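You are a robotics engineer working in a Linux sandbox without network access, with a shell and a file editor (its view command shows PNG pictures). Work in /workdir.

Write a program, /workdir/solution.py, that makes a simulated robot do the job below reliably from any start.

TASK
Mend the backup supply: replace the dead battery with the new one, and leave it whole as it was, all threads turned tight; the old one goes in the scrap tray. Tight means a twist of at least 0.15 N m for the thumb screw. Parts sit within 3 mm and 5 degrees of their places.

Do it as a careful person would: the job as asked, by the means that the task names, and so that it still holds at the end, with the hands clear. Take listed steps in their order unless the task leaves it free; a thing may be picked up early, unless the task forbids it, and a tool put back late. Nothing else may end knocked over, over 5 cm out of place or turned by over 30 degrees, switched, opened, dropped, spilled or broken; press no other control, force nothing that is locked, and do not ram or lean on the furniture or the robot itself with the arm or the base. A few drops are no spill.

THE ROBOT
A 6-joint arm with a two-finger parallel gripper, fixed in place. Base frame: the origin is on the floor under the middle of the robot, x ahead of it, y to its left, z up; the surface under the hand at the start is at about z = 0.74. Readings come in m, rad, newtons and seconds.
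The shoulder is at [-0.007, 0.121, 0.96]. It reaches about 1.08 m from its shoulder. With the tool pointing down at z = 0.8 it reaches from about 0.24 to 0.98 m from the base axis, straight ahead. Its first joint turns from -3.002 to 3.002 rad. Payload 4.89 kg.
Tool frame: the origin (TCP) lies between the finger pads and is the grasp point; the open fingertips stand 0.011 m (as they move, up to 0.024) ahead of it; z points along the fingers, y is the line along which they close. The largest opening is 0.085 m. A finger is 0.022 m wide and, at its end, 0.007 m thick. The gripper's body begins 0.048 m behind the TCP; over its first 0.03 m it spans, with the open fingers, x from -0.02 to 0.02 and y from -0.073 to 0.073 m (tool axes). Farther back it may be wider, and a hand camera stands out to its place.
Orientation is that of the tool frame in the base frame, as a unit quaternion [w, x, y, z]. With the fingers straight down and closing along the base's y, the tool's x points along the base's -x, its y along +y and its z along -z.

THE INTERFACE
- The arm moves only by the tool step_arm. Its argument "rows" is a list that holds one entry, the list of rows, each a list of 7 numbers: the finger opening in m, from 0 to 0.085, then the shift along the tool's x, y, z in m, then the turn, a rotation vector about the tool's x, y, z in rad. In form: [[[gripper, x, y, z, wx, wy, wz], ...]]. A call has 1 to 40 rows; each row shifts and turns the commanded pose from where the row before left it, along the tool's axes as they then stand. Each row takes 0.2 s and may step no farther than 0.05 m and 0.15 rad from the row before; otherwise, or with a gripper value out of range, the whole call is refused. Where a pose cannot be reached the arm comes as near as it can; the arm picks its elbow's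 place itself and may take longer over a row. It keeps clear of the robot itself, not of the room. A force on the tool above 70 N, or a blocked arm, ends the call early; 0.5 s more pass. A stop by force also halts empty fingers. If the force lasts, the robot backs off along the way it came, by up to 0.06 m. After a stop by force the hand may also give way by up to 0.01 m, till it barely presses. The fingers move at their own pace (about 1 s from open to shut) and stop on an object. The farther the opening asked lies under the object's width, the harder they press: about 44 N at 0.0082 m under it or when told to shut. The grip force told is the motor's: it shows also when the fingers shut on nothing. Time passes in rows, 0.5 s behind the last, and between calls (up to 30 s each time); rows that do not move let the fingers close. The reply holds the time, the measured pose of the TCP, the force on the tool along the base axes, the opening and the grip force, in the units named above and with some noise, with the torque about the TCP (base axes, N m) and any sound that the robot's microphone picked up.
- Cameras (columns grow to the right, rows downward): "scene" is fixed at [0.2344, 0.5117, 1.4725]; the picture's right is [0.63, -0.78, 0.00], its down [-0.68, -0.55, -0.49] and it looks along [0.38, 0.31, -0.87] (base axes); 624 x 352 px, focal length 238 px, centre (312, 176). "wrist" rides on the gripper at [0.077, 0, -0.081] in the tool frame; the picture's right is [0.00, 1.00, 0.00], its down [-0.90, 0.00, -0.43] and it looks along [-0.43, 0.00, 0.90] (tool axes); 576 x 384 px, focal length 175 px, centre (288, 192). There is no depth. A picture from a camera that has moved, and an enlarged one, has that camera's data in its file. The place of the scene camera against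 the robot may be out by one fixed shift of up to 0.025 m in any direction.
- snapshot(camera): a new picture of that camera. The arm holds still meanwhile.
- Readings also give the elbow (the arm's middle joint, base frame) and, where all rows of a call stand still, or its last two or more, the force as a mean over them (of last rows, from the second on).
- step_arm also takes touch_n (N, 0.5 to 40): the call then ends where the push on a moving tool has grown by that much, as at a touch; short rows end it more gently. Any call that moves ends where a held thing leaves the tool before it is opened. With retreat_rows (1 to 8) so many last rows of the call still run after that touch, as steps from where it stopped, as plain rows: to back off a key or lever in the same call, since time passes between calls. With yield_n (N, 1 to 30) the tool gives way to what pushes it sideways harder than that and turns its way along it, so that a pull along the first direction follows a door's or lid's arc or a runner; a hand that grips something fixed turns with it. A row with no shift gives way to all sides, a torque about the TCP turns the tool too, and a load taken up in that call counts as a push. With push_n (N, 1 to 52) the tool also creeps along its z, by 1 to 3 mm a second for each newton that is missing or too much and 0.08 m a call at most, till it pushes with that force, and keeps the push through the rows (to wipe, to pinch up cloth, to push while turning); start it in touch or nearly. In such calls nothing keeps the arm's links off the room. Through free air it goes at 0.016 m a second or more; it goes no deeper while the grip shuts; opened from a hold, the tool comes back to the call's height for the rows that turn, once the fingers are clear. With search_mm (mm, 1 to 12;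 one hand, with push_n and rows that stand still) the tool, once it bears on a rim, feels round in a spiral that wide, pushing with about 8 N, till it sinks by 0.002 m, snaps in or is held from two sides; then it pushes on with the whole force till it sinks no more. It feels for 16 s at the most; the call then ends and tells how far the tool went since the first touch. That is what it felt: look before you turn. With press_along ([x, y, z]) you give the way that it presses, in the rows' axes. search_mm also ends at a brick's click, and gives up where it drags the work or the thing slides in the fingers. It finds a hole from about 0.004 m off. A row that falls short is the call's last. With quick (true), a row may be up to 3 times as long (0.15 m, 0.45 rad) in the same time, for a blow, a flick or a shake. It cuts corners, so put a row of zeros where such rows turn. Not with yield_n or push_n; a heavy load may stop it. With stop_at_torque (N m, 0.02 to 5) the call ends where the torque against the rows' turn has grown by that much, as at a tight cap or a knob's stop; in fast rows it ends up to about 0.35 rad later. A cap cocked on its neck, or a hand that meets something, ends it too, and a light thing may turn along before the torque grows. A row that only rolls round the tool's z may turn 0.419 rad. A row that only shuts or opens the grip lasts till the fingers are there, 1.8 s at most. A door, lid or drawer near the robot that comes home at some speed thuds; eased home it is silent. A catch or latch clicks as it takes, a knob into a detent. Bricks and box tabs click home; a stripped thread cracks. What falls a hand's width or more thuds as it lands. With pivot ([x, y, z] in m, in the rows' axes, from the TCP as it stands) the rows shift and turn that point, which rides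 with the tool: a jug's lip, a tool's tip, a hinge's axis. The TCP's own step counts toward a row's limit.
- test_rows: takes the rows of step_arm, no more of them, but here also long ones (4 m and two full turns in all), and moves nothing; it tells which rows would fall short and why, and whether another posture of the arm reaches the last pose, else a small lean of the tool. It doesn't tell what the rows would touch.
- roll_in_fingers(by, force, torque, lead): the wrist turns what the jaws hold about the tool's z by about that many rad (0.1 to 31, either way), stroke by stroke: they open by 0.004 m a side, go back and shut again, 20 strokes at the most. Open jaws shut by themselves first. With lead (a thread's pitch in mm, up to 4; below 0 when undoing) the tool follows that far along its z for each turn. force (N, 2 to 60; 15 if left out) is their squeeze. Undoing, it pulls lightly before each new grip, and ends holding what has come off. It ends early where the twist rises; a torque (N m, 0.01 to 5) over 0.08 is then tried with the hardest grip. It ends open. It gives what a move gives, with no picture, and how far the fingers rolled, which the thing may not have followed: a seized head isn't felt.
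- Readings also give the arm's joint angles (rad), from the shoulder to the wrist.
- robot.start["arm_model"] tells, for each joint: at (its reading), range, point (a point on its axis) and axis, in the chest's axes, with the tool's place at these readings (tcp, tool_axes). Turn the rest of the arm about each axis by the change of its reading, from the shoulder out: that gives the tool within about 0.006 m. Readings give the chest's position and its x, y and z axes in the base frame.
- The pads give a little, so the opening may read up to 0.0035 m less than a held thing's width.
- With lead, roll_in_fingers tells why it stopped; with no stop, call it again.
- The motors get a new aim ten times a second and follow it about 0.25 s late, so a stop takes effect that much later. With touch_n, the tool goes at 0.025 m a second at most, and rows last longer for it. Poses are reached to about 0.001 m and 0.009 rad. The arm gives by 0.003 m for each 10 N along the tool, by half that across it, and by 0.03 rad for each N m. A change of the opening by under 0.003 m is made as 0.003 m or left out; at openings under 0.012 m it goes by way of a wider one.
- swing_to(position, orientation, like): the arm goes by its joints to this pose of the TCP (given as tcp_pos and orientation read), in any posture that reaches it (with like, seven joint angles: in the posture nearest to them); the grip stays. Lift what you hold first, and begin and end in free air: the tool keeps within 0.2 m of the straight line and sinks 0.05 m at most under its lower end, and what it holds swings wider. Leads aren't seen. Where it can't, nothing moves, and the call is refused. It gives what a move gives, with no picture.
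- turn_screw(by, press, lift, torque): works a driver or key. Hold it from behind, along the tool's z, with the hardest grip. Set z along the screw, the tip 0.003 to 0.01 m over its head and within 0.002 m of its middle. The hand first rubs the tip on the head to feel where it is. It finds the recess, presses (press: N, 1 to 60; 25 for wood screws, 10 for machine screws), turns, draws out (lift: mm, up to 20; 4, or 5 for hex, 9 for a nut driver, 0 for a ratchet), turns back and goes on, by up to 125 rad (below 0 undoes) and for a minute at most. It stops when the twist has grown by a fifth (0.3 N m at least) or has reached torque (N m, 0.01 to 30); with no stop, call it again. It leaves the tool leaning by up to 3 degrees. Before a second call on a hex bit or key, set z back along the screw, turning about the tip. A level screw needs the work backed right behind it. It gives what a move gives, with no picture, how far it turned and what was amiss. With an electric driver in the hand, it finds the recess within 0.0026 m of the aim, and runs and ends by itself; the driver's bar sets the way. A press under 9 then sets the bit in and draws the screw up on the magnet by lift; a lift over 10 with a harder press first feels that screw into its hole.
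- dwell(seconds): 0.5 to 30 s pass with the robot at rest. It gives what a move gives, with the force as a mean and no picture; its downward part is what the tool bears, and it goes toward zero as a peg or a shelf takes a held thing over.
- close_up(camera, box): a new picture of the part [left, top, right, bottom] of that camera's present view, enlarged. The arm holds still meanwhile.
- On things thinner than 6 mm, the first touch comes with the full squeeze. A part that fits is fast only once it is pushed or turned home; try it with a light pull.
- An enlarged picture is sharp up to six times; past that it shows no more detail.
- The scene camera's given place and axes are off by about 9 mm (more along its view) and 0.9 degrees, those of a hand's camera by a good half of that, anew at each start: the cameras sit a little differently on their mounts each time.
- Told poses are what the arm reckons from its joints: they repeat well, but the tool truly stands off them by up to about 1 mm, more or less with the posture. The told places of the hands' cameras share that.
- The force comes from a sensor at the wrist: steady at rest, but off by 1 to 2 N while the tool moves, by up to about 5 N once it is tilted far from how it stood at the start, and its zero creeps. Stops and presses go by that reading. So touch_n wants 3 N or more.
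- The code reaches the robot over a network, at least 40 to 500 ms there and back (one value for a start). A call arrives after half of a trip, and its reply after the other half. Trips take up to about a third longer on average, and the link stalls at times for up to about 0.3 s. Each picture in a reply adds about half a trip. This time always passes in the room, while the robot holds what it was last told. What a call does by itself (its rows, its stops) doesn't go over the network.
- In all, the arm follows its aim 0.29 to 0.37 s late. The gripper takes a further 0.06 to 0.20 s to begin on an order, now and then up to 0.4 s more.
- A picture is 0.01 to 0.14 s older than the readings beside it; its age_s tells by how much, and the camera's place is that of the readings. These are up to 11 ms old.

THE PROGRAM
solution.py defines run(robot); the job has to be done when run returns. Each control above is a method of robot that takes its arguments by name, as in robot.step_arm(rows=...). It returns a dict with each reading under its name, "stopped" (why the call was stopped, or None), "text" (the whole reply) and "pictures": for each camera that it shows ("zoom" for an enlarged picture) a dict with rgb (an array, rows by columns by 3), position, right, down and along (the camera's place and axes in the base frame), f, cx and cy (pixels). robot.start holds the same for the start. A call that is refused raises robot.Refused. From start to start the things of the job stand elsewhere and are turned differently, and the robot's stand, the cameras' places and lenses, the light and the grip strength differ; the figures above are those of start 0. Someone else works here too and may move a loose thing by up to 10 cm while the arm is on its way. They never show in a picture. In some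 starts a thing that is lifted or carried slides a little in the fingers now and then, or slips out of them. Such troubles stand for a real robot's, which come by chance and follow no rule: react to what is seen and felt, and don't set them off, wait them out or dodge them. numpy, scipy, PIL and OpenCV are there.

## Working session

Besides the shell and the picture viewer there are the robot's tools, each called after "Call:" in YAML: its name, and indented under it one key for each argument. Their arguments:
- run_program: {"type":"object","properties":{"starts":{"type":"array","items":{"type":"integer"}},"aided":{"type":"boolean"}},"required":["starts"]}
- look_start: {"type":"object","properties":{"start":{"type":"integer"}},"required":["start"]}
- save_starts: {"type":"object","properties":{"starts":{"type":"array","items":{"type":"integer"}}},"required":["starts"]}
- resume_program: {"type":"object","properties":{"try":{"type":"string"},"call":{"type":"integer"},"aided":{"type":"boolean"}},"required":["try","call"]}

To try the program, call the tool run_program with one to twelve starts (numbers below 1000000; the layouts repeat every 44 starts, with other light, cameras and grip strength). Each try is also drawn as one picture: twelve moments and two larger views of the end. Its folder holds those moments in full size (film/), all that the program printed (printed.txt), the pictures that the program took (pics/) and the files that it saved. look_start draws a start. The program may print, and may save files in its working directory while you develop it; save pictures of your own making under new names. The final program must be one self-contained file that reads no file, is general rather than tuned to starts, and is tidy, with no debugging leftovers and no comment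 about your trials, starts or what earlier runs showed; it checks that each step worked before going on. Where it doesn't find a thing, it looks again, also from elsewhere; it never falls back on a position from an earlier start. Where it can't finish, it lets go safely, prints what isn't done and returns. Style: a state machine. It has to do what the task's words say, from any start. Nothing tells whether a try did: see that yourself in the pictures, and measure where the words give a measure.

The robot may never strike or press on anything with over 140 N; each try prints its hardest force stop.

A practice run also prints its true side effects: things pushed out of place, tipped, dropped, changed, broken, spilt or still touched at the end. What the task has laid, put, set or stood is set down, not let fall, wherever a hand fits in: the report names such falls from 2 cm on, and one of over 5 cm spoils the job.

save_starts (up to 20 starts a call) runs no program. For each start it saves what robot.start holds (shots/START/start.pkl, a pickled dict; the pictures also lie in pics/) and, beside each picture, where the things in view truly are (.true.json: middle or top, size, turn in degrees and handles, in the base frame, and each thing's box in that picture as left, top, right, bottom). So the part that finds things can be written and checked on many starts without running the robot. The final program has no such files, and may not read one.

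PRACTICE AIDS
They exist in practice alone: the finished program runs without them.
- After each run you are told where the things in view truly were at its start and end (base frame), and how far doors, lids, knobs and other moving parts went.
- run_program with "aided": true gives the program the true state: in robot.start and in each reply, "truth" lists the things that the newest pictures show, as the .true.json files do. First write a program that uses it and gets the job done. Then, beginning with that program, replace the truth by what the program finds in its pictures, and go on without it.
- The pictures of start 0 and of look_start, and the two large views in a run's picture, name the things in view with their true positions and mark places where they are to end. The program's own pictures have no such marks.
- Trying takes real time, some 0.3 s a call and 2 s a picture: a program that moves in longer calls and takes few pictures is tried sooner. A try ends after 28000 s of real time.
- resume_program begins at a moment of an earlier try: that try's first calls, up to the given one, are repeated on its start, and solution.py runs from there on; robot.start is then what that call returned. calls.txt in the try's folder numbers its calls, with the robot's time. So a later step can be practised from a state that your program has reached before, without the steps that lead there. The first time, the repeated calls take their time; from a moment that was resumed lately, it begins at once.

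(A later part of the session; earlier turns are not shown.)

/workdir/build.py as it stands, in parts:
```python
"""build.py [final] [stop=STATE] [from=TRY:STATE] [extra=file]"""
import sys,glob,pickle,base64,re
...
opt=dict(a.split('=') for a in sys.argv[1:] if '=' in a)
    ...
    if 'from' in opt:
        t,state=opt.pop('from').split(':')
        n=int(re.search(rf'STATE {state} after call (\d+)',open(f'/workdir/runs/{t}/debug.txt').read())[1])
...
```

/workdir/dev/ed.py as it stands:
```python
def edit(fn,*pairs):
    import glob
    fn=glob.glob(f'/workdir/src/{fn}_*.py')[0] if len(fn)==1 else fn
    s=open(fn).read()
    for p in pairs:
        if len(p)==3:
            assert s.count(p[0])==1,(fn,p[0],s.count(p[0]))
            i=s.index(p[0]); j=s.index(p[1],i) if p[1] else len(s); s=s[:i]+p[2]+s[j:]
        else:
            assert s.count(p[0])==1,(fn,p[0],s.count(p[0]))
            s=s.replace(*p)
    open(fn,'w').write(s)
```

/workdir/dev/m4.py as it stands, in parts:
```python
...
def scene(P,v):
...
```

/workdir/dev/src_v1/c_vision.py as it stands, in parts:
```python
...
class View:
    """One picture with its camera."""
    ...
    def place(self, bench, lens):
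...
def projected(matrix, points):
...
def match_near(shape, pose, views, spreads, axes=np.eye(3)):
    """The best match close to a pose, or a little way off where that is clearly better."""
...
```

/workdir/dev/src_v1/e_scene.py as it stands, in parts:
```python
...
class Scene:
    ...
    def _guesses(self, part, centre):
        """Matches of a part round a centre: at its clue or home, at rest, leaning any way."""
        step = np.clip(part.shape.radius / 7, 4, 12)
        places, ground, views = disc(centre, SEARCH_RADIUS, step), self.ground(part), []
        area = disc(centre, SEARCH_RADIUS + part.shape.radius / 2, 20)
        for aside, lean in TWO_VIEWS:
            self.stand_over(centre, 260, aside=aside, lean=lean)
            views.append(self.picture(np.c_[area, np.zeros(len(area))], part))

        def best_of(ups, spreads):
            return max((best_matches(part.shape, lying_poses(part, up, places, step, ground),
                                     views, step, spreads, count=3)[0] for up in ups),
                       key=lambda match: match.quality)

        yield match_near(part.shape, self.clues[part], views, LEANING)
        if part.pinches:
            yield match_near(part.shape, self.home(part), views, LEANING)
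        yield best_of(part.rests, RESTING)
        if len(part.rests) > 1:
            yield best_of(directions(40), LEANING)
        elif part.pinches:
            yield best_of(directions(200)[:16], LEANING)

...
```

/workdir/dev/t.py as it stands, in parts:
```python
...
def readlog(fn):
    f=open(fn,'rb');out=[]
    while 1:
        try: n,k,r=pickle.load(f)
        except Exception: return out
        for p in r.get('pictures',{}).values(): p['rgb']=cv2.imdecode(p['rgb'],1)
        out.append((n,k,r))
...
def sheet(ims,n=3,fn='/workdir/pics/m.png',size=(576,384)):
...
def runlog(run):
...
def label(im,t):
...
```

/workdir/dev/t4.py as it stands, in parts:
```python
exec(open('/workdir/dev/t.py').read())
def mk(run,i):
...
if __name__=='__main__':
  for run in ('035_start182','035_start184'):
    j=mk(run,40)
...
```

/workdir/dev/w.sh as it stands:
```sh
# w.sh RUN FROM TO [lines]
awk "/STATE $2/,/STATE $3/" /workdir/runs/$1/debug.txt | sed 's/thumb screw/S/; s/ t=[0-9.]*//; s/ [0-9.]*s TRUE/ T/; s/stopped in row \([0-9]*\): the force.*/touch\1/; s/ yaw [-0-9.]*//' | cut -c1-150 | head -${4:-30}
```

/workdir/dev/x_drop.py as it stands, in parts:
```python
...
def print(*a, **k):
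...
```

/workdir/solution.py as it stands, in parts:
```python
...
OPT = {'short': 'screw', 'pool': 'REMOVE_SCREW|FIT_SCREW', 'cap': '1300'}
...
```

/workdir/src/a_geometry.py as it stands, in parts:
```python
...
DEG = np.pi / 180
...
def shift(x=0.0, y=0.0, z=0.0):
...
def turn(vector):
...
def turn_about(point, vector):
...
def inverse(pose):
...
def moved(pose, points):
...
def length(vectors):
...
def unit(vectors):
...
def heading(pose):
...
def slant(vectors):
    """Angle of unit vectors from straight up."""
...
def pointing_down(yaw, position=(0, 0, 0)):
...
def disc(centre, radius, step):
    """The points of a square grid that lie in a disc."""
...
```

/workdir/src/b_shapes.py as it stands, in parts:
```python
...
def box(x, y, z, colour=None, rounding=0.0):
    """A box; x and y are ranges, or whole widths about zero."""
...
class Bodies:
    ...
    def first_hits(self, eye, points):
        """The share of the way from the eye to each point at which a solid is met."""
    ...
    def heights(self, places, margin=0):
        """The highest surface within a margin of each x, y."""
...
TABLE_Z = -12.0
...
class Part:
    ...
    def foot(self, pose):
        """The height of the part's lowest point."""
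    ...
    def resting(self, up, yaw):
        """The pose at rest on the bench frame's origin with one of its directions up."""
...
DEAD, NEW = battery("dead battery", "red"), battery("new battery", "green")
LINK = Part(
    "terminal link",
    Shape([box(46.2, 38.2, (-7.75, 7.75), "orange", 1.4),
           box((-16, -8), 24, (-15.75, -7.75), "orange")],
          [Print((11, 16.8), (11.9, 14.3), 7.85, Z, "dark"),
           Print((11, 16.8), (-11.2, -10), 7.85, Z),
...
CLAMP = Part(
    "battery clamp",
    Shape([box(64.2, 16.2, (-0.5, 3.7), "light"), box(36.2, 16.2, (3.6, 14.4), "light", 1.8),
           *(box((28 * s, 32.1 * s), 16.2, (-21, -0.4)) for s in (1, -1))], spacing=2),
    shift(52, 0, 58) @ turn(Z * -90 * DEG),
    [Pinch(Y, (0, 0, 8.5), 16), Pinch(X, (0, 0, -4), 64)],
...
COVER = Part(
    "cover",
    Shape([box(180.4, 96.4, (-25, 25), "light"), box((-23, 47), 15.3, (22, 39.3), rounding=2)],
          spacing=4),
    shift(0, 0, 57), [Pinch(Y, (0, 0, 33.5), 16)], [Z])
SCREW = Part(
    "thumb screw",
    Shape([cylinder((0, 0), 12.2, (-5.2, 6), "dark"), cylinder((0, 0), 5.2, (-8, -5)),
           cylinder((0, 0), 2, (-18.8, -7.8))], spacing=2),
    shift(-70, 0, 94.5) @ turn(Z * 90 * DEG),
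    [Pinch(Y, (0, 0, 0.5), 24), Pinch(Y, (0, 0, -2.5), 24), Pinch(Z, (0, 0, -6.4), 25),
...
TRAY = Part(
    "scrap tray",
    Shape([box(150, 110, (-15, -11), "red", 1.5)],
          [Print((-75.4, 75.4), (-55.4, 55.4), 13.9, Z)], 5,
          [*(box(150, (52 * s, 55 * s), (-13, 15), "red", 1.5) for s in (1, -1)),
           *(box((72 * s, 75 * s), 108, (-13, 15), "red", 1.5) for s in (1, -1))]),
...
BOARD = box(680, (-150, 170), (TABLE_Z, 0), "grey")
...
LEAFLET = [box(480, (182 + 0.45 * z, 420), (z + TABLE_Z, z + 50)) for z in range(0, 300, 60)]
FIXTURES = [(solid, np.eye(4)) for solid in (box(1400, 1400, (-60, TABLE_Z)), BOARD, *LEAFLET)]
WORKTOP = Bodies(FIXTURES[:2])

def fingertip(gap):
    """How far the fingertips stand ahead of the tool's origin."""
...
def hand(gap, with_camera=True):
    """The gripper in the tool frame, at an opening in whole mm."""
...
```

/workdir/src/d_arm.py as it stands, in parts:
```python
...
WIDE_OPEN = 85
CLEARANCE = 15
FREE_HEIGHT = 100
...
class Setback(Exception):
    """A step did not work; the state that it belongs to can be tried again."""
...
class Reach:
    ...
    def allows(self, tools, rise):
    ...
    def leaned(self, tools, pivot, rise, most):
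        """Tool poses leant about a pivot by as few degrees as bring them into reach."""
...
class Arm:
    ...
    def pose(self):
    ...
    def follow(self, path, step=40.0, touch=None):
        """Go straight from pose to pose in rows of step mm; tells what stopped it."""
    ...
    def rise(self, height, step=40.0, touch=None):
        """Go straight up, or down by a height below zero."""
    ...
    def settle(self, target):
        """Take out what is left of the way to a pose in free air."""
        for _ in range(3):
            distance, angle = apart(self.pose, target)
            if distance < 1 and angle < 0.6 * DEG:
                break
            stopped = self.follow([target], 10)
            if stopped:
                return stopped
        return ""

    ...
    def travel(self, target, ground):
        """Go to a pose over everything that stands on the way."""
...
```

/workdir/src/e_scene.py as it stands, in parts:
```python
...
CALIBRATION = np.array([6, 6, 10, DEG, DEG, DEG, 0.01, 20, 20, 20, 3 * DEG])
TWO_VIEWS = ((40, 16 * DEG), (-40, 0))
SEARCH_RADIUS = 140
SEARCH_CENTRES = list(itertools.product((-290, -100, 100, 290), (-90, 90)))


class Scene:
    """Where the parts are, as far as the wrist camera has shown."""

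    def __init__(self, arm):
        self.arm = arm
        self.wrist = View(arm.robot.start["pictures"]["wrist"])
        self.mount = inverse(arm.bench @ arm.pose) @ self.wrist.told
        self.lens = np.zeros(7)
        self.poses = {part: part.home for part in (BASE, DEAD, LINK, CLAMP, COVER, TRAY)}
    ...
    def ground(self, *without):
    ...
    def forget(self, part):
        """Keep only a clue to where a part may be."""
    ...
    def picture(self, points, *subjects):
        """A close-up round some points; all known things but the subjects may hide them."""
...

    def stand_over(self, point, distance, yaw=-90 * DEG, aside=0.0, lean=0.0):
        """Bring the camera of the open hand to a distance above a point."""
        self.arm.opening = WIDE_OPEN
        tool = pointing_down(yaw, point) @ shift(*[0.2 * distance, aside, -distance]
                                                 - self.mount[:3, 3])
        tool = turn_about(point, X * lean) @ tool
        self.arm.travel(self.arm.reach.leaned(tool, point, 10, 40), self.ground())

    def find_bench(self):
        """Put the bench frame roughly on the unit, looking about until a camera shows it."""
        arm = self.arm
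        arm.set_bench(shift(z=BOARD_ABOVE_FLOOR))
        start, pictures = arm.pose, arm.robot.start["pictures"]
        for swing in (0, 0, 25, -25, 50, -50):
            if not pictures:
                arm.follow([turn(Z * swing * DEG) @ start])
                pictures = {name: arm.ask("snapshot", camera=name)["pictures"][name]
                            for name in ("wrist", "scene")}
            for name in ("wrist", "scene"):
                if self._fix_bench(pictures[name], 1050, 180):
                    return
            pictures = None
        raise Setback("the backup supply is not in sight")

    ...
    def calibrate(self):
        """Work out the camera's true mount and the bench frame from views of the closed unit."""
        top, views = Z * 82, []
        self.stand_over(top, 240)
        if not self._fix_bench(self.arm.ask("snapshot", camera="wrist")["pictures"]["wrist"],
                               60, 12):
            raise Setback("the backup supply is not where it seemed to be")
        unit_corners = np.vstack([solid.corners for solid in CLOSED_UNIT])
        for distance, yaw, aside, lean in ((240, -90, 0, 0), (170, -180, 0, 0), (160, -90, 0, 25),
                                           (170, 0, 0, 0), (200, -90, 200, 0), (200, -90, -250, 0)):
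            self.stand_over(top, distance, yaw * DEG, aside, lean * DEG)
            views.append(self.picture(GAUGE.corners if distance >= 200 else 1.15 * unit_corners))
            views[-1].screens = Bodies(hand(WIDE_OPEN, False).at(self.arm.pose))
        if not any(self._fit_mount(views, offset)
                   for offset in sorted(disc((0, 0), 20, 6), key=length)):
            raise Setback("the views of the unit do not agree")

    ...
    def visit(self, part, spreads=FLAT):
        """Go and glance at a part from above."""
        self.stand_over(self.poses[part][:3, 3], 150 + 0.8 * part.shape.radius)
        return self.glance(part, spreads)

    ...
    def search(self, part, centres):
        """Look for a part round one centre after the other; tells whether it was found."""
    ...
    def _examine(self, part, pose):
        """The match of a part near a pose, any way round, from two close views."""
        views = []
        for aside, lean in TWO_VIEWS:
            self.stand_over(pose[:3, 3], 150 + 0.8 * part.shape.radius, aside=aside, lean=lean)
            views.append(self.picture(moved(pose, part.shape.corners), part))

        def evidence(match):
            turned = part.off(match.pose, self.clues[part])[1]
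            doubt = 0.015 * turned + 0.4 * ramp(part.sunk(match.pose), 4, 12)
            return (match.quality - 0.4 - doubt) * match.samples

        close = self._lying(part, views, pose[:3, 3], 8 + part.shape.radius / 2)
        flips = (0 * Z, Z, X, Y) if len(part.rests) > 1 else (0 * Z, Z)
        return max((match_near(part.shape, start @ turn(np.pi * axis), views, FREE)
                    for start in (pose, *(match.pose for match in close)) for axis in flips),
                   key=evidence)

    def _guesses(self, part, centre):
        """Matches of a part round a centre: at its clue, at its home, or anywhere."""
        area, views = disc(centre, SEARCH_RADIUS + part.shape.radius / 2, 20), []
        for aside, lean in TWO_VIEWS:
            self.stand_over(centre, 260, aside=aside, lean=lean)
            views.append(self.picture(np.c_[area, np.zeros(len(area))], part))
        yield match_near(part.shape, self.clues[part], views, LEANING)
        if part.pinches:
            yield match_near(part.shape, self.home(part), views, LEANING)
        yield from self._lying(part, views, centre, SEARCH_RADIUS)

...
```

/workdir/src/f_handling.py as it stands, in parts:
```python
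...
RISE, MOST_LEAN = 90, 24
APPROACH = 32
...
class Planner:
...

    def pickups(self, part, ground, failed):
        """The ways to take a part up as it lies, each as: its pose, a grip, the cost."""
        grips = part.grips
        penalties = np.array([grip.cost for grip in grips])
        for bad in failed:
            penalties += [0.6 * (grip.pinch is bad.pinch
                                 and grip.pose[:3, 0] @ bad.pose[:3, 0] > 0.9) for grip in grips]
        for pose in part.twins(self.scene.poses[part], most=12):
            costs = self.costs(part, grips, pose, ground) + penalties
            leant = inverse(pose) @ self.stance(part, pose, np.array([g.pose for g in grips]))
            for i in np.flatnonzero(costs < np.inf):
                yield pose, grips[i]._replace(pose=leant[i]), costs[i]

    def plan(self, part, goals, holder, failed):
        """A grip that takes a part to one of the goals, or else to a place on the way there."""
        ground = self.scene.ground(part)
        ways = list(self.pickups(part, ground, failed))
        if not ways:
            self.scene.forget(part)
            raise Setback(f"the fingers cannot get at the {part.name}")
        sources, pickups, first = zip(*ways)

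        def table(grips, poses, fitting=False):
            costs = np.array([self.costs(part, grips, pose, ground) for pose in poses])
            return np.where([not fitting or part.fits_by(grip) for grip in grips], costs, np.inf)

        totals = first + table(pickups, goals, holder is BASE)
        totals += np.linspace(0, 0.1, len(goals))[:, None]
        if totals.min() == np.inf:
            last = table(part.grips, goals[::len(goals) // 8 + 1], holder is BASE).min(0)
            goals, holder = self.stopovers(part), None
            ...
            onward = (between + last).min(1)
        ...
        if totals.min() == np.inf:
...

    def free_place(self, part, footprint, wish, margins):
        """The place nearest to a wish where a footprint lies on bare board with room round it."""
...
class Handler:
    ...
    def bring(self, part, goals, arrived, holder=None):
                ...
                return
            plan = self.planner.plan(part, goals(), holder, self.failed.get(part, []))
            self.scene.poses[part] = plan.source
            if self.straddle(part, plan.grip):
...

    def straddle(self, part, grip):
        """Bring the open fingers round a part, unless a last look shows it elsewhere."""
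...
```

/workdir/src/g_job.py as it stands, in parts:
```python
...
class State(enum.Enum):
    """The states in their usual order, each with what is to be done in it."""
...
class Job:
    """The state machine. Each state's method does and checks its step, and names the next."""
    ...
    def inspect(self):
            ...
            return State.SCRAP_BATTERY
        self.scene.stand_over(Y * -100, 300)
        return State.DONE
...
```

```bash
cd /workdir; f(){ awk "/INJECT/{n++} n>=$2" runs/$1/debug.txt | grep -v '^SEE' | awk '/PLAN/{p=1} p' | sed 's/thumb screw/S/; s/ t=[0-9.]*//; s/; the commanded.*//' | cut -c1-200 | head -$3; }; f 036_start182 2 26; echo; f 036_start188 2 24
```

```text
PLAN S grip (-9 0 16.1) y0.0 u(50 0 -86.6) open 42 goal (-70 0.3 94.5) y150.1 u(0 0) 1.0s
  123 step11 (-43.6 -130 58.8) y-61.5 u(-40.8 0.1 -91.3) F(0.4 0.4 0.9) gap=42.0/0.0
  125 step2 (-46.2 -130.6 59.1) y-67.9 u(-40.8 0 -91.3) F(-0.3 -0.6 0.3) gap=42.0/0.1
  126 step12T5 (-51.3 -118 29.9) y-67.9 u(-40.8 0 -91.3) F(-0.6 -0.2 0.6) gap=42.0/0.1
  127 step3 (-51.3 -118.1 29.9) y-67.8 u(-40.6 0 -91.4) F(-0.4 0.1 0.6) gap=24.0/41.2
  128 step9T6 (-51 -118 43.4) y-67.8 u(-40.6 0 -91.4) F(0.2 -0.4 -0.4) gap=24.0/40.8
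  130 step26 (-54 -87.6 127.1) y-109.2 u(-27.2 32.4 -90.6) F(-0.1 -0.5 -0.2) gap=10.1/0.0 stopped in row 10: the held thing left the tool
SETBACK the hand did not get where it should: stopped in row 10: the held thing left the tool
  131 dwel (-54 -87.6 127.1) y-109.1 u(-27.4 32.5 -90.5) F(-0.2 -0.2 0) gap=10.1/0.0
  132 step3 (-54 -87.6 127.1) y-109.1 u(-27.4 32.5 -90.5) F(0 -0.4 0) gap=42.0/0.0
  133 step4 (-46.2 -99.1 156.3) y-108.9 u(-27.5 32.4 -90.5) F(-0.4 0 -0.3) gap=42.0/0.0
  134 step9 (-0.2 31.1 208.4) y-90.2 u(0.4 0.6) F(-0.6 -0.7 0.2) gap=84.7/0.0
STATE FIT_SCREW after call 135
  136 step10 (-99.3 -106.1 202.6) y-90.2 u(-27.7 0.2 -96.1) F(0.1 0.3 0.2) gap=84.7/0.0
  138 step8 (-19.3 -55.9 202.5) y-90.1 u(0.4 0) F(-1 0 0.5) gap=84.7/0.1
  140 step9 (-130.5 -40.9 104.8) y-90.1 u(-27.8 -0.1 -96.1) F(0.1 -0.2 -0.1) gap=84.7/0.1
  142 step8 (-48.2 -15 104.3) y-90.4 u(-1 -2.8) F(5.4 -3.3 18.1) gap=86.4/4.7
  143 step2 (-48.4 -14.8 104.1) y-90.7 u(-2 -2.5) F(12.2 -7.5 33.3) gap=86.4/5.2
  144 step2 (-48 -14.7 103.9) y-90.6 u(-0.6 -2.6) F(19.5 -9.8 48.1) gap=86.9/6.3
  145 step2 (-48.2 -14.8 103.9) y-90.6 u(-1.7 -2.2) F(25.6 -9.8 62.9) gap=86.9/6.5
SETBACK the hand did not get where it should: out of reach
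  146 step9 (-3.1 32.1 169.3) y-88.8 u(4 10 -99.4) F(-0.2 -0.9 0.5) gap=84.7/0.3
  147 step7 (-1.7 31.7 209.1) y-89.8 u(0.3 0.3) F(-0.2 -0.2 0.4) gap=84.7/0.0
  148 step2 (0.3 30.9 208.9) y-89.8 u(0.3 0.3) F(-0.7 -0.4 0.3) gap=84.7/0.1
STATE FIT_SCREW after call 149
  150 step10 (-98.9 -105.9 202.2) y-89.8 u(-27.7 0.1 -96.1) F(0.4 0.2 -0.4) gap=84.7/0.0
```

View /workdir/runs/036_start182/film.png

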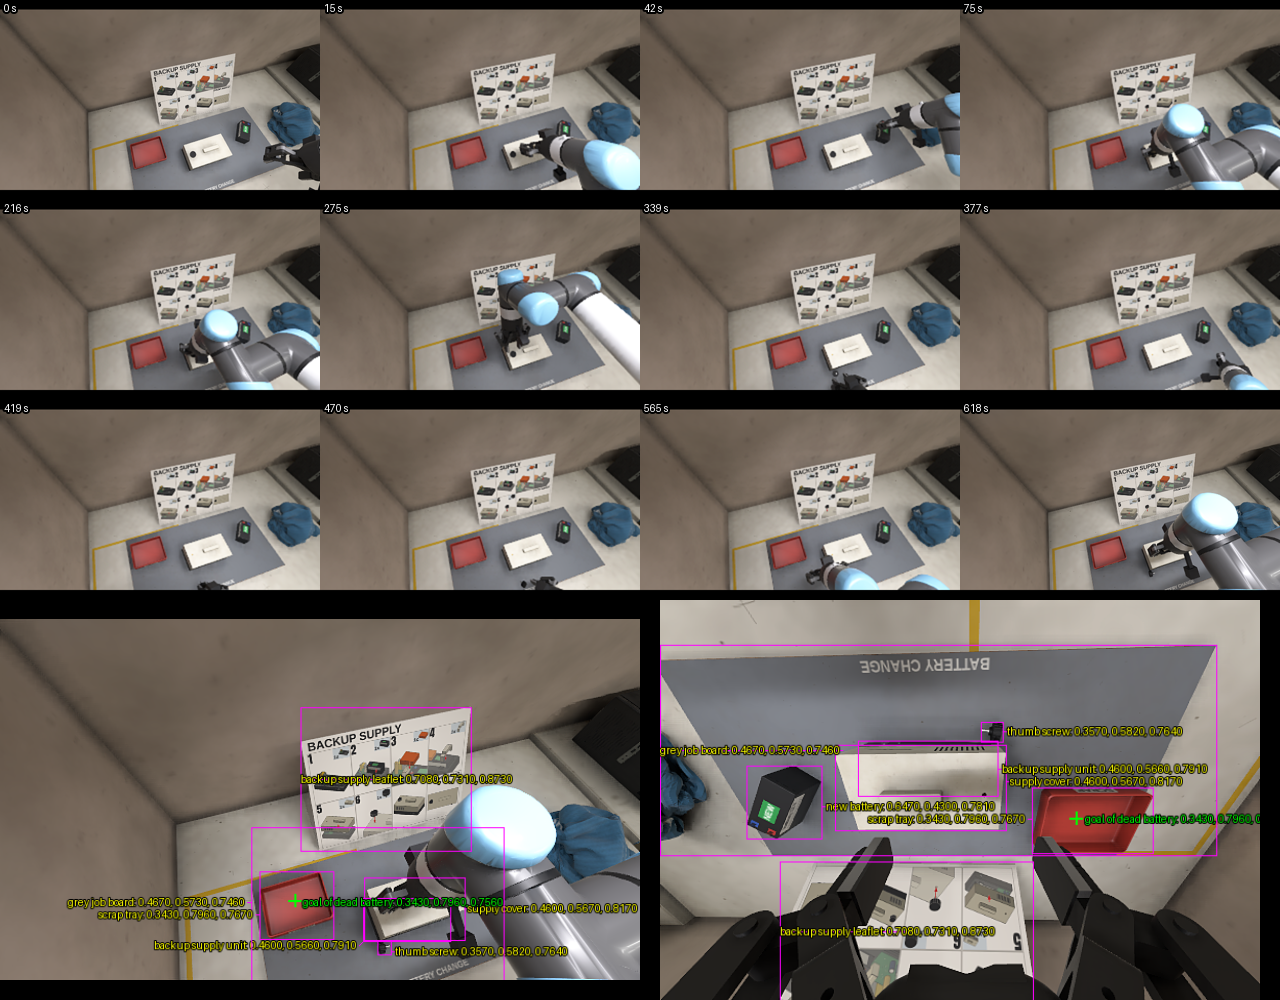

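```bash
cd /workdir && grep -B4 'SETBACK the hand' runs/036_start188/debug.txt | head -6 | cut -c1-140; python - <<'EOF'
exec(open('/workdir/dev/t.py').read())
ims=[]
for run in ('036_start183','036_start185','036_start189','036_start190'):
    L=runlog(run)
    idx=[i for i,(n,k,r) in enumerate(L) if i>18 and r.get('pictures')]
    acc=np.zeros((500,700,3)); cnt=np.zeros((500,700,1))+1e-6
    st=L[idx[-1]][2]['state']
    X_,Y_=np.meshgrid(np.arange(-700,700,2),np.arange(300,-700,-2)); P=np.stack([X_,Y_,X_*0-12],-1).astype(float)
    for n,k,r in L:
        for name,p in r.get('pictures',{}).items():
            v=View(p); v.place(st['bench'],st['lens']*(name!='scene'))
            if v.eye[2]<250: continue
            px=projected(v.matrix,P).astype(np.float32)
            ok=((px>0)&(px<v.size-1)).all(-1)&(P@v.matrix[2,:3]+v.matrix[2,3]>30)
            im=cv2.remap(v.rgb,px,None,cv2.INTER_LINEAR); ok&=im.mean(-1)>25
            w=ok[...,None]/length(P-v.eye)[...,None]**4*1e10; acc+=im*w; cnt+=w
    im=np.ascontiguousarray((acc/cnt).astype(np.uint8))
    for a in range(-600,700,200):
        for b in range(-600,300,100): cv2.drawMarker(im,((a+700)//2,(300-b)//2),(255,255,0),0,7); cv2.putText(im,str(b),(0,(300-b)//2),0,.4,(255,255,0))
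    ims.append(label(im,run+f" robot {inverse(st['bench'])[:2,3].round()}"))
sheet(ims,2,size=(700,500))
EOF
```

```text
  134 step8 t=530.8 (-14.3 -16 104.2) y-90.4 u(-0.9 -3) F(5.9 -4 17.7) gap=86.4/3.4
  135 step2 t=532.3 (-13.3 -15.5 103.6) y-90.7 u(-1.5 -2.1) F(12.9 -7.1 32.8) gap=86.8/5.2
  136 step2 t=533.8 (-15 -15.8 104) y-90.6 u(-1.1 -3.1) F(17.8 -12.1 48.4) gap=86.4/4.5
  137 step2 t=535.2 (-14 -15.3 103.4) y-90.8 u(-0.8 -2.3) F(25.4 -16.5 62.8) gap=86.8/5.8
SETBACK the hand did not get where it should: out of reach
--
```

View /workdir/pics/m.png

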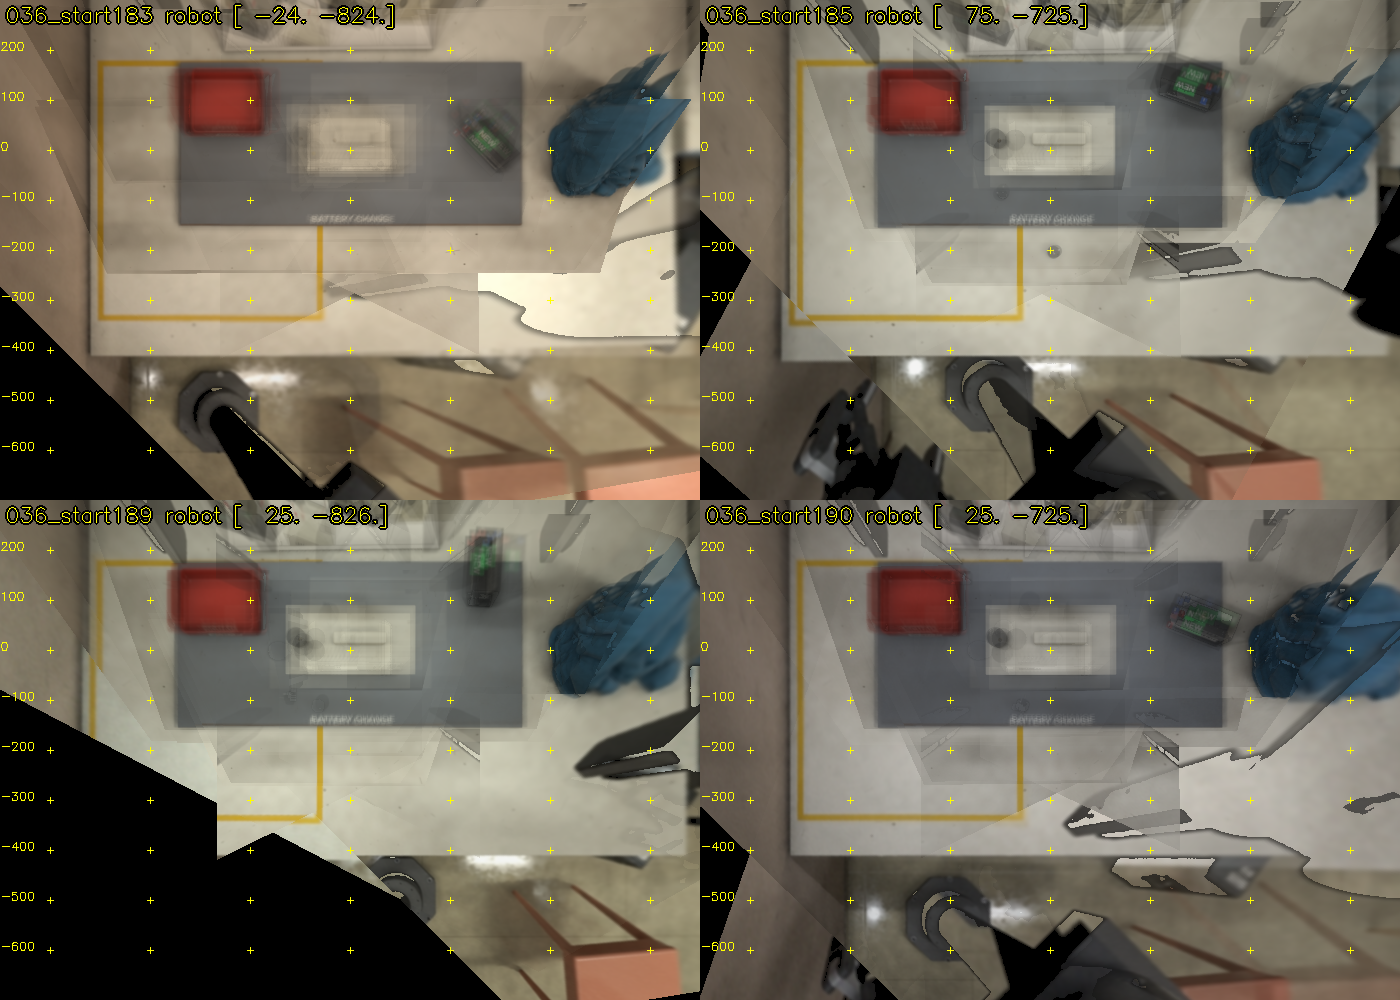

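```bash
cd /workdir && cat > /tmp/e.py <<'EOF'
exec(open('dev/ed.py').read())
edit('d',("stopped = self.follow([target], 10)","stopped = self.follow([target], 5, touch=8)"))
edit('b',('''FIXTURES = [(solid, np.eye(4)) for solid in (box(1400, 1400, (-60, TABLE_Z)), BOARD, *LEAFLET)]
''','''TABLE, WALL = box(1400, 1400, (-60, TABLE_Z)), box((-700, -515), 1400, (TABLE_Z, 400))
FIXTURES = [(solid, np.eye(4)) for solid in (TABLE, BOARD, WALL, *LEAFLET)]
'''))
edit('e',('''TWO_VIEWS = ((40''','''class Scene''','''SEARCH_RADIUS = 140
SEARCH_CENTRES = list(itertools.product((-400, -220, -40, 130, 300), (-300, -105, 90)))
FARTHEST_ASIDE = 400

# Yaw, shift aside and lean of the hand for two views: as usual, and to see behind the unit.
VIEW_PAIRS = ([(-90 * DEG, 40, 16 * DEG), (-90 * DEG, -40, 0)],
              [(0, -25, 0), (-180 * DEG, 25, 0)])


'''),
('''    def stand_over(self''','''    def find_bench''','''    def stand(self, point, distance, yaw=-90 * DEG, aside=0.0, lean=0.0):
        """The pose of the open hand with its camera a distance above a point, or clear above."""
        tool = pointing_down(yaw, point) @ shift(*[0.2 * distance, aside, -distance]
                                                 - self.mount[:3, 3])
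        tool = turn_about(point, X * lean) @ tool
        tool[0, 3] = np.clip(tool[0, 3], -FARTHEST_ASIDE, FARTHEST_ASIDE)
        for _ in range(2):
            tool = self.arm.reach.leaned(tool, point, 10, 40)
            headroom = self.ground().headroom(tool[None], hand(WIDE_OPEN).wire, 8)[0]
            tool = shift(z=max(CLEARANCE - headroom, FREE_HEIGHT - tool[2, 3], 0)) @ tool
        return tool

    def look_from(self, tool):
        self.arm.opening = WIDE_OPEN
        self.arm.travel(tool, self.ground())

    def two_views(self, part, points, centre, distance):
        """Close-ups round some points, from the pair of stands that shows most of them."""
        def share(tool):
            eye = moved(tool, self.mount[:3, 3])
            return np.mean(self.ground(part).first_hits(eye, points) > 0.97)

        usual, other = ([self.stand(centre, distance, *view) for view in pair]
                        for pair in VIEW_PAIRS)
        views = []
        for tool in other if min(map(share, other)) > min(map(share, usual)) + 0.05 else usual:
            self.look_from(tool)
            views.append(self.picture(points, part))
        return views

'''),
("self.stand_over(top, 240)","self.look_from(self.stand(top, 240))"),
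("self.stand_over(top, distance, yaw * DEG, aside, lean * DEG)","self.look_from(self.stand(top, distance, yaw * DEG, aside, lean * DEG))"),
("self.stand_over(self.poses[part][:3, 3], 150 + 0.8 * part.shape.radius)","self.look_from(self.stand(self.poses[part][:3, 3], 150 + 0.8 * part.shape.radius))"),
('''        views = []
        for aside, lean in TWO_VIEWS:
            self.stand_over(pose[:3, 3], 150 + 0.8 * part.shape.radius, aside=aside, lean=lean)
            views.append(self.picture(moved(pose, part.shape.corners), part))
''','''        views = self.two_views(part, moved(pose, 1.2 * part.shape.corners), pose[:3, 3],
                               150 + 0.8 * part.shape.radius)
'''),
('''        area, views = disc(centre''','''        yield match_near(part.shape, self.clues''','''        area = disc(centre, SEARCH_RADIUS + part.shape.radius / 2, 20)
        views = self.two_views(part, np.c_[area, np.zeros(len(area))], centre, 260)
'''))
edit('g',("self.scene.stand_over(Y * -100, 300)","self.scene.look_from(self.scene.stand(Y * -100, 300))"))
EOF
python /tmp/e.py; cat > /tmp/t.py <<'EOF'
__name__='x'
exec(open('/workdir/dev/t4.py').read())
for run in ('035_start182','035_start184'):
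    j=mk(run,40); sc=j.scene; T=[]
    sc.look_from=lambda t:T.append(t); sc.picture=lambda *a:None
    def rep(n):
        a,b=T[-2:]; ok=j.arm.reach.allows(np.array([a,b]),0)
        if abs(heading(a)/DEG+90)>30 or not ok.all() or n[0]=='e': print(run[-3:],n,[(t[:3,3].round().tolist(),round(heading(t)/DEG),round(slant(-t[:3,2])/DEG)) for t in (a,b)],ok)
    for c in [(245,80)]+SEARCH_CENTRES:
        area=disc(c,150,20); sc.two_views(NEW if c==(245,80) else SCREW,np.c_[area,np.zeros(len(area))],np.array([*c,25]),260); rep(f"s{c}")
    for c in [(-60,-62),(-60,62),(60,62),(-105,0),(-160,80),(-60,160),(-480,-380)]:
        P=shift(*c,12); sc.two_views(SCREW,moved(P,1.2*SCREW.shape.corners),P[:3,3],165); rep(f"e{c}")
    for p in (NEW,DEAD,LINK,CLAMP,COVER,SCREW,TRAY):
        P=sc.poses[p]; keep=dict(sc.poses)
        if p in (DEAD,LINK,CLAMP): sc.poses.pop(COVER); sc.poses.pop(SCREW)
        sc.two_views(p,moved(P,1.2*p.shape.corners),P[:3,3],150+.8*p.shape.radius); rep(f"p{p.name}"); sc.poses=keep
EOF
python /tmp/t.py
```

```text
182 s(-220, 90) [([-245.0, 114.0, 203.0], 0, 0), ([-195.0, 116.0, 203.0], -180, 0)] [ True  True]
182 s(-40, 90) [([-65.0, 114.0, 203.0], 0, 0), ([-15.0, 116.0, 203.0], -180, 0)] [ True  True]
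182 s(130, 90) [([105.0, 114.0, 203.0], 0, 0), ([155.0, 116.0, 203.0], -180, 0)] [ True  True]
182 e(-60, -62) [([-101.0, -42.0, 110.0], -90, 16), ([-21.0, -18.0, 126.0], -90, 0)] [ True  True]
182 e(-60, 62) [([-104.0, 86.0, 108.0], 0, 0), ([-16.0, 88.0, 108.0], -180, 0)] [ True  True]
182 e(60, 62) [([16.0, 86.0, 108.0], 0, 0), ([104.0, 88.0, 108.0], -180, 0)] [ True  True]
182 e(-105, 0) [([-149.0, 24.0, 100.0], 0, 0), ([-61.0, 26.0, 126.0], -180, 0)] [ True  True]
182 e(-160, 80) [([-201.0, 100.0, 104.0], -90, 16), ([-121.0, 124.0, 100.0], -90, 0)] [ True  True]
182 e(-60, 160) [([-101.0, 180.0, 104.0], -90, 16), ([-19.0, 199.0, 182.0], -90, 2)] [ True  True]
182 e(-480, -380) [([-400.0, -360.0, 104.0], -90, 16), ([-400.0, -336.0, 100.0], -90, 0)] [ True  True]
184 s(-220, 90) [([-242.0, 97.0, 205.0], 0, 6), ([-192.0, 102.0, 203.0], -180, 4)] [ True  True]
184 s(-40, 90) [([-65.0, 103.0, 204.0], 0, 4), ([-14.0, 102.0, 204.0], -180, 4)] [ True  True]
184 e(-60, -62) [([-99.0, -42.0, 110.0], -90, 16), ([-19.0, -18.0, 122.0], -90, 0)] [ True  True]
184 e(-60, 62) [([-104.0, 88.0, 108.0], 0, 0), ([-16.0, 86.0, 108.0], -180, 0)] [ True  True]
184 e(60, 62) [([16.0, 88.0, 108.0], 0, 0), ([104.0, 86.0, 108.0], -180, 0)] [ True  True]
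184 e(-105, 0) [([-149.0, 26.0, 100.0], 0, 0), ([-61.0, 24.0, 108.0], -180, 0)] [ True  True]
184 e(-160, 80) [([-199.0, 100.0, 104.0], -90, 16), ([-119.0, 122.0, 100.0], -90, 2)] [ True  True]
184 e(-60, 160) [([-99.0, 180.0, 104.0], -90, 16), ([-19.0, 183.0, 103.0], -90, 14)] [ True  True]
184 e(-480, -380) [([-400.0, -360.0, 104.0], -90, 16), ([-400.0, -336.0, 100.0], -90, 0)] [ True  True]Traceback (most recent call last):
  File "/tmp/t.py", line 15, in <module>
    if p in (DEAD,LINK,CLAMP): sc.poses.pop(COVER); sc.poses.pop(SCREW)
                                                    ~~~~~~~~~~~~^^^^^^^
KeyError: <x.Part object at 0x7f0f6e6b03b0>
```

```bash
cd /workdir && for r in runs/03[356]_*; do awk '/STATE INSPECT/{p=1} p&&/SEE.*screw/{print $6,$7,$8,$9,$11,$12,$13,$14,$15; exit}' $r/debug.txt; done; echo; for r in runs/03[356]_*; do grep -A3 'since the first touch' $r/debug.txt | grep -o 'touch: .*\]\|q=.* d' | tr '\n' ' '; echo; done | grep .; echo; for r in runs/03[356]_*; do awk '/STATE REMOVE_SCREW/{p=1} p&&/T6 /{printf "%s ", /stopped/?"S":"-"; if(!/stopped/) exit}' $r/debug.txt; printf "| "; done
```

```text
q=0.98 (-70 0.2 90.4) u(0 -0.1) d(-0.2 -0.1 0.4)
q=0.99 (-70.1 0.3 89.8) u(0.1 -0.1) d(0.7 -0.1 -0.2)
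q=0.99 (-69.9 0.5 89.7) u(-0.2 0) d(0.6 0.3 -0.3)
q=0.98 (-70.2 -0.3 89.4) u(1.1 1.2) d(-0.1 -0.1 -0.6)
q=0.98 (-70.2 -0.3 90.4) u(0.1 0.1) d(0.1 0.1 0.4)
q=0.97 (-70.3 0.1 90.6) u(1.6 2.8) d(0.4 -0.6 0.6)
q=0.98 (-70.3 -0.1 89.6) u(0.1 0.2) d(0.5 0.1 -0.4)
q=0.99 (-70.3 -0.1 90.1) u(-0.4 2.6) d(-0.1 0.5 0.1)
q=1.00 (-70.4 0.7 90.1) u(-0.2 0.1) d(0.6 0.1 0.1)
q=0.96 (-70.1 0.4 90.2) u(0.1 0) d(0 -0.4 0.2)
q=0.99 (-70 -0.4 90.4) u(-0.2 0.1) d(0.6 0.4 0.4)
q=0.98 (-70.2 0.2 90.1) u(0 0.1) d(-0.6 0.9 0.1)
q=0.99 (-70.1 -0.1 90.7) u(2.4 1.1) d(0.1 0.2 0.7)

touch: [0.0015, -0.0013, -0.0062] q=0.97 (-68.9 -0.5 94.6) y179.3 u(0.1 0.1) d 
touch: [0.0002, -0.0001, -0.0001] q=1.00 (-69.6 -0.5 94.5) y159.8 u(0.6 -0.2) d 
touch: [0.0, -0.0004, -0.0033] q=1.00 (-69.6 -0.7 94.2) y153.8 u(0.3 0.1) d 
touch: [0.0005, -0.002, -0.0033] q=0.97 (-68.7 -0.9 94.3) y149.2 u(0.8 0.2) d 
touch: [0.0008, -0.0011, -0.0032] q=0.91 (-69.5 -0.4 93.9) y154.4 u(0.2 -0.4) d 
touch: [0.0, -0.0009, 0.0002] q=0.96 (-69.7 -0.7 94.9) y150.7 u(0.3 0.2) d 
touch: [-0.0002, 0.0002, -0.0003] q=0.99 (-69.8 0.3 95.1) y151.0 u(0.4 -0.2) d 
touch: [0.0, -0.0024, -0.0033] q=0.95 (-69.1 -0.6 94.8) y150.6 u(0.5 -0.3) d 
touch: [0.0001, -0.0009, -0.0033] q=0.98 (-69.8 -0.4 94.4) y149.1 u(0.9 -0.3) d 
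touch: [-0.0017, -0.0012, -0.0014] q=0.96 (-69.4 -0.6 94.7) y149.5 u(0.8 -0.6) d 
touch: [-0.0001, -0.0016, -0.0032] q=0.99 (-69 -0.8 94.8) y143.7 u(0.5 -0.1) d 

S - | S - | - | S - | S - | S - | S - | - | - | - | S - | - | - | - | - | - | S - | - | - | - | 
```

```bash
cd /workdir && python - <<'EOF'
exec(open('dev/ed.py').read())
edit('build.py',("t,state=opt.pop('from').split(':')","t,state,k=(opt.pop('from')+':0').split(':')[:3]"),
("n=int(re.search(rf'STATE {state} after call (\\d+)',open(f'/workdir/runs/{t}/debug.txt').read())[1])","n=int(re.findall(rf'STATE {state} after call (\\d+)',open(f'/workdir/runs/{t}/debug.txt').read())[int(k)])"))
EOF
cat >> dev/x_drop.py <<'EOF'
if 'stuck' in OPT:
    _sv = Job.survey
    Job.survey = lambda self: _sv(self) and State.REMOVE_SCREW
EOF
python build.py extra=dev/x_drop.py short=screw pool='REMOVE_SCREW|FIT_SCREW' cap=1400 stuck=1 seed=3
```

```text
1893 lines
```

Call:
run_program:
  starts: [191,192]
  aided: true

```text
start 191: the program ran to its end; ended at 668 s after 160 calls; force stops 0; side effects: none; picture: runs/037_start191/film.png
truly, at the start (base frame, m): new battery middle [0.926, 0.441, 0.781], turned -38.0 degrees; supply cover middle [0.601, 0.566, 0.816], turned -45.0 degrees; thumb screw middle [0.552, 0.615, 0.835], turned -45.0 degrees; ups scrap top [0.484, 0.795, 0.756], turned -45.0 degrees; backup supply unit middle [0.601, 0.566, 0.791], turned -45.0 degrees; grey job board middle [0.608, 0.573, 0.746], turned -45.0 degrees
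truly, at the end (base frame, m): new battery middle [0.926, 0.441, 0.781], turned -38.0 degrees; supply cover middle [0.601, 0.566, 0.817], turned -45.0 degrees; thumb screw middle [0.525, 0.553, 0.764], turned -50.0 degrees; ups scrap top [0.484, 0.796, 0.756], turned -45.0 degrees; backup supply unit middle [0.601, 0.566, 0.791], turned -45.0 degrees; grey job board middle [0.608, 0.573, 0.746], turned -45.0 degrees; scrap tray middle [0.484, 0.796, 0.767], turned -45.0 degrees; backup supply leaflet middle [0.792, 0.788, 0.873], turned -47.0 degrees
INJECT thumb screw (-68 -22 116)
INJECT thumb screw (-63 -71 113)
 the fingers cannot get at the thumb screw.
 the fingers cannot get at the thumb screw.
 the fingers cannot get at the thumb screw.
 the fingers cannot get at the thumb screw.
 the fingers cannot get at the thumb screw.
Not done: set the thumb screw on its thread; tighten the thu

start 192: the program ran to its end; ended at 874 s after 181 calls; force stops 0; side effects: none; picture: runs/037_start192/film.png
truly, at the start (base frame, m): new battery middle [0.764, 0.489, 0.781], turned -169.0 degrees; supply cover middle [0.566, 0.672, 0.816], turned -45.0 degrees; thumb screw middle [0.516, 0.721, 0.835], turned -45.0 degrees; ups scrap top [0.449, 0.902, 0.756], turned -45.0 degrees
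truly, at the end (base frame, m): new battery middle [0.764, 0.489, 0.781], turned -169.0 degrees; supply cover middle [0.566, 0.672, 0.817], turned -45.0 degrees; thumb screw middle [0.516, 0.721, 0.835], turned 115.0 degrees; ups scrap top [0.449, 0.902, 0.756], turned -45.0 degrees; backup supply unit middle [0.566, 0.672, 0.791], turned -45.0 degrees; grey job board middle [0.573, 0.679, 0.746], turned -45.0 degrees; scrap tray middle [0.449, 0.902, 0.767], turned -45.0 degrees; backup supply leaflet middle [0.774, 0.883, 0.873], turned -46.0 degrees
INJECT thumb screw (-60 -114 61)
INJECT thumb screw (-65 -54 115)
The supply is mended.
```

```bash
cd /workdir; sh dev/w.sh 037_start191 REMOVE_SCREW LOOSEN_SCREW 16; grep -B3 -m1 'cannot get' runs/037_start191/debug.txt | cut -c1-170; grep 'SEE.*screw x2' runs/037_start191/debug.txt | tail -12 | sort -t= -k2 -r | head -2 | cut -c1-170
```

```text
STATE REMOVE_SCREW after call 27
PLAN S grip (11 0 19.6) y180.0 u(50 0 -86.6) open 42 goal (-60 -115 12.9) y90.0 u(81.2 0 58.4) 2.7s
  28 step14 (-93.9 13.3 136.7) y-30.1 u(49.8 -0.2 -86.7) F(-0.6 0.4 0.6) gap=42.3/0.0
SEE 29 S x1 q=0.97 (-70.3 0.2 90) y144.2 u(0 0) d(-0.2 0.3 0) a(0 0 -5.8) T (-69.4 -1 82.3) tilt 0
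  30 step2T8 (-91.7 14 137.1) y-36.4 u(48.1 -2.1 -87.6) F(-0.7 0.3 0.4) gap=42.3/0.0
  31 step12T5 (-78.9 6.1 109.2) y-36.4 u(48.1 -2.1 -87.6) F(-0.6 0.5 0.7) gap=42.3/0.0
  32 step3 (-79.6 5.6 109.3) y-36.6 u(48.4 -2.7 -87.5) F(-2.3 -2.3 0.8) gap=24.0/32.1
  33 step9T6 (-79.6 5.6 109.3) y-36.6 u(48.3 -2.8 -87.5) F(-1.3 0.1 0.8) gap=24.0/32.2 touch4
  34 step12T6 (-79.6 5.6 109.3) y-36.6 u(48.3 -2.8 -87.5) F(-1.4 0.1 0.4) gap=24.0/32.0 touch5
  35 dwel (-79.6 5.7 109.3) y-36.6 u(48.4 -2.7 -87.5) F(-2.4 -1.7 0.4) gap=24.0/31.2
  36 step40T6 (-79.6 5.7 109.3) y-36.4 u(48.3 -2.5 -87.5) F(-0.9 0.8 0.9) gap=24.0/32.3 touch4
  37 step3 (-78.6 5.8 109.4) y-36.4 u(48.3 -2.5 -87.5) F(-0.6 0.3 0.3) gap=41.6/0.1
  38 step4 (-92 14.1 137.2) y-36.5 u(48.2 -3 -87.6) F(-0.4 0.6 0.1) gap=41.6/0.0
  39 step13 (0.8 28.3 209) y-90.1 u(0 0.6) F(0.4 0.8 0) gap=85.3/0.0
SEE 40 cover x1 q=0.95 (0 0 57) y0.0 u(0 0) d(0.1 0.1 0) a(0 0 0) T (-0.1 -1 64.3) tilt 0
STATE LOOSEN_SCREW after call 40
SEE 119 thumb screw x2 q=0.57 (-43.7 -56 12.9) y175.1 u(50.2 86.5 -0.3) d(0 0.1 -0.1) a(0.1 -0.7 0) 0.6s TRUE (-44.7 -63.9 11.3) yaw -5.0 tilt 90
SEE 119 thumb screw x2 q=0.74 (-43.6 -55.2 12.8) y-4.6 u(-55.5 83.2 -0.1) d(0.1 0.9 -0.3) a(0.6 2.9 0.2) 0.5s TRUE (-44.7 -63.9 11.3) yaw -5.0 tilt 90
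SEE 119 thumb screw x2 q=0.74 (-43.6 -55.2 12.8) y175.4 u(57.5 -81.8 -0.1) d(0.2 0.9 -0.3) a(0.7 4.3 0.1) 0.5s TRUE (-44.7 -63.9 11.3) yaw -5.0 tilt 90
SETBACK the fingers cannot get at the thumb screw
SEE 159 thumb screw x2 q=0.76 (-43.9 -55.5 13.1) y174.1 u(-98.5 -17.2 -0.3) d(0 0.1 0.4) a(0.3 10.3 -2.2) 0.5s TRUE (-44.7 -63.9 11.3) yaw -5.0 tilt 90
SEE 159 thumb screw x2 q=0.76 (-43.9 -55.5 13.1) y-5.9 u(98.5 17.2 -0.3) d(0 0.1 0.4) a(0.3 10.3 -2.2) 0.7s TRUE (-44.7 -63.9 11.3) yaw -5.0 tilt 90
```

```bash
cd /workdir && cat > /tmp/e.py <<'EOF'
exec(open('dev/ed.py').read())
edit('f',('''    def pickups(self, part, ground, failed):
        """The ways to take a part up as it lies, each as: its pose, a grip, the cost."""
        grips = part.grips
''','''    def pickups(self, part, failed):
        """The ways to take a part up as it lies, each as: its pose, a grip, the cost."""
        grips, ground = part.grips, self.scene.ground(part)
'''),
('''    def plan(self''','''        sources, pickups, first''','''    def plan(self, part, ways, goals, holder):
        """A grip that takes a part to one of the goals, or else to a place on the way there."""
        ground = self.scene.ground(part)
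'''),
('''    def free_place(self''','''    def stroke(self, part):
        """Two tool poses between which the shut fingers push a part into the open, if any."""
        pose, ground = self.scene.poses[part], self.scene.ground(part)
        rim, core = (moved(pose, size * part.shape.wire) for size in (1, 0.6))
        level = part.foot(pose) + 3
        for distance, yaw, side in itertools.product(range(30, 150, 20), range(0, 360, 15), (Y, -Y)):
            upright = pointing_down(yaw * DEG, (*pose[:2, 3], level + 4))
            way = upright[:3, :3] @ side
            steps = np.linspace(0, distance, 12)[:, None] * way
            if (ground.heights(core + steps[:, None]).max() > level
                    or ground.heights(rim + steps[-1], 16).max() > level):
                continue
            behind = ((rim - pose[:3, 3]) @ way).min()
            slides = np.array([shift(*way * s) for s in behind + np.linspace(-16, distance - 8, 12)])
            for aside, pitch in itertools.product((0, 4, 8), (0, -15, -30)):
                tools = slides @ upright @ turn(Y * pitch * DEG) @ shift(aside, 0, -fingertip(0))
                if (ground.headroom(tools, hand(0).wire, 2).min() > 1.2
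                        and self.arm.reach.allows(tools, RISE).all()):
                    return [tools[0], tools[-1]]
        return []

    def free_place(self'''),
('''            plan = self.planner.plan(part, goals(), holder, self.failed.get(part, []))
''','''            ways = list(self.planner.pickups(part, self.failed.get(part, [])))
            if not ways:
                self.push_clear(part)
                continue
            plan = self.planner.plan(part, ways, goals(), holder)
'''),
('''    def straddle(self''','''    def push_clear(self, part):
        """Push a part out of a spot where no grip fits."""
        arm, stroke, ground = self.arm, self.planner.stroke(part), self.scene.ground()
        self.scene.forget(part)
        if not stroke:
            raise Setback(f"the fingers cannot get at the {part.name}")
        arm.opening = 0
        arm.travel(shift(z=APPROACH) @ stroke[0], ground)
        arm.follow(stroke, 4, touch=10)
        arm.rise(2 * APPROACH, 12)

    def straddle(self'''))
EOF
python /tmp/e.py; cat > /tmp/t.py <<'EOF'
__name__='x'
exec(open('/workdir/dev/t4.py').read())
for run in ('035_start182','035_start184'):
    j=mk(run,40)
    for up in SCREW.rests[[0,2]]:
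      for side in (-1,1):
        out=[]
        for yaw in range(0,360,45):
            P=SCREW.resting(up,yaw*DEG); c=moved(P,SCREW.shape.corners)
            j.scene.poses[SCREW]=shift(-40,-48.3-c[:,1].max() if side<0 else 48.3-c[:,1].min())@P
            s=j.planner.stroke(SCREW)
            out.append(f"{length((s[1]-s[0])[:3,3]):.0f}/{slant(-s[0][:3,2])/DEG:.0f}" if s else '-')
        print(run[-3:],f"{slant(up)/DEG:.0f}",side,out)
EOF
python /tmp/t.py; python build.py from=037_start191:FIT_SCREW:1 extra=dev/x_drop.py short=screw n=0 cap=1400
```

```text
182 54 -1 ['98/30', '98/15', '98/15', '98/15', '98/30', '98/15', '98/30', '98/15']
182 54 1 ['-', '-', '-', '-', '-', '-', '-', '-']
182 90 -1 ['98/30', '98/15', '78/15', '98/15', '98/30', '98/15', '98/15', '98/15']
182 90 1 ['-', '-', '-', '-', '-', '-', '-', '-']
184 54 -1 ['98/15', '98/30', '98/15', '98/30', '98/15', '98/30', '98/15', '98/30']
184 54 1 ['-', '-', '-', '-', '-', '-', '-', '-']
184 90 -1 ['98/15', '98/15', '78/15', '98/15', '98/15', '98/30', '-', '98/30']
184 90 1 ['-', '-', '-', '-', '-', '-', '-', '-']
resume 037_start191 call 111
1925 lines
```

```bash
cd /workdir && sed -i 's/itertools.product((0, 4, 8), (0, -15, -30))/itertools.product((0, 4, 8, 12), (0, -15, -30))/' src/f_handling.py && python /tmp/t.py | grep -- ' -1 '; python build.py from=037_start191:FIT_SCREW:1 extra=dev/x_drop.py short=screw n=0 cap=1400
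```

```text
182 54 -1 ['98/30', '98/15', '98/15', '98/15', '98/30', '98/15', '98/30', '98/15']
182 90 -1 ['98/30', '98/15', '78/15', '98/15', '98/30', '98/15', '98/15', '98/15']
184 54 -1 ['98/15', '98/30', '98/15', '98/30', '98/15', '98/30', '98/15', '98/30']
184 90 -1 ['98/15', '98/15', '78/15', '98/15', '98/15', '98/30', '-', '98/30']
resume 037_start191 call 111
1925 lines
```

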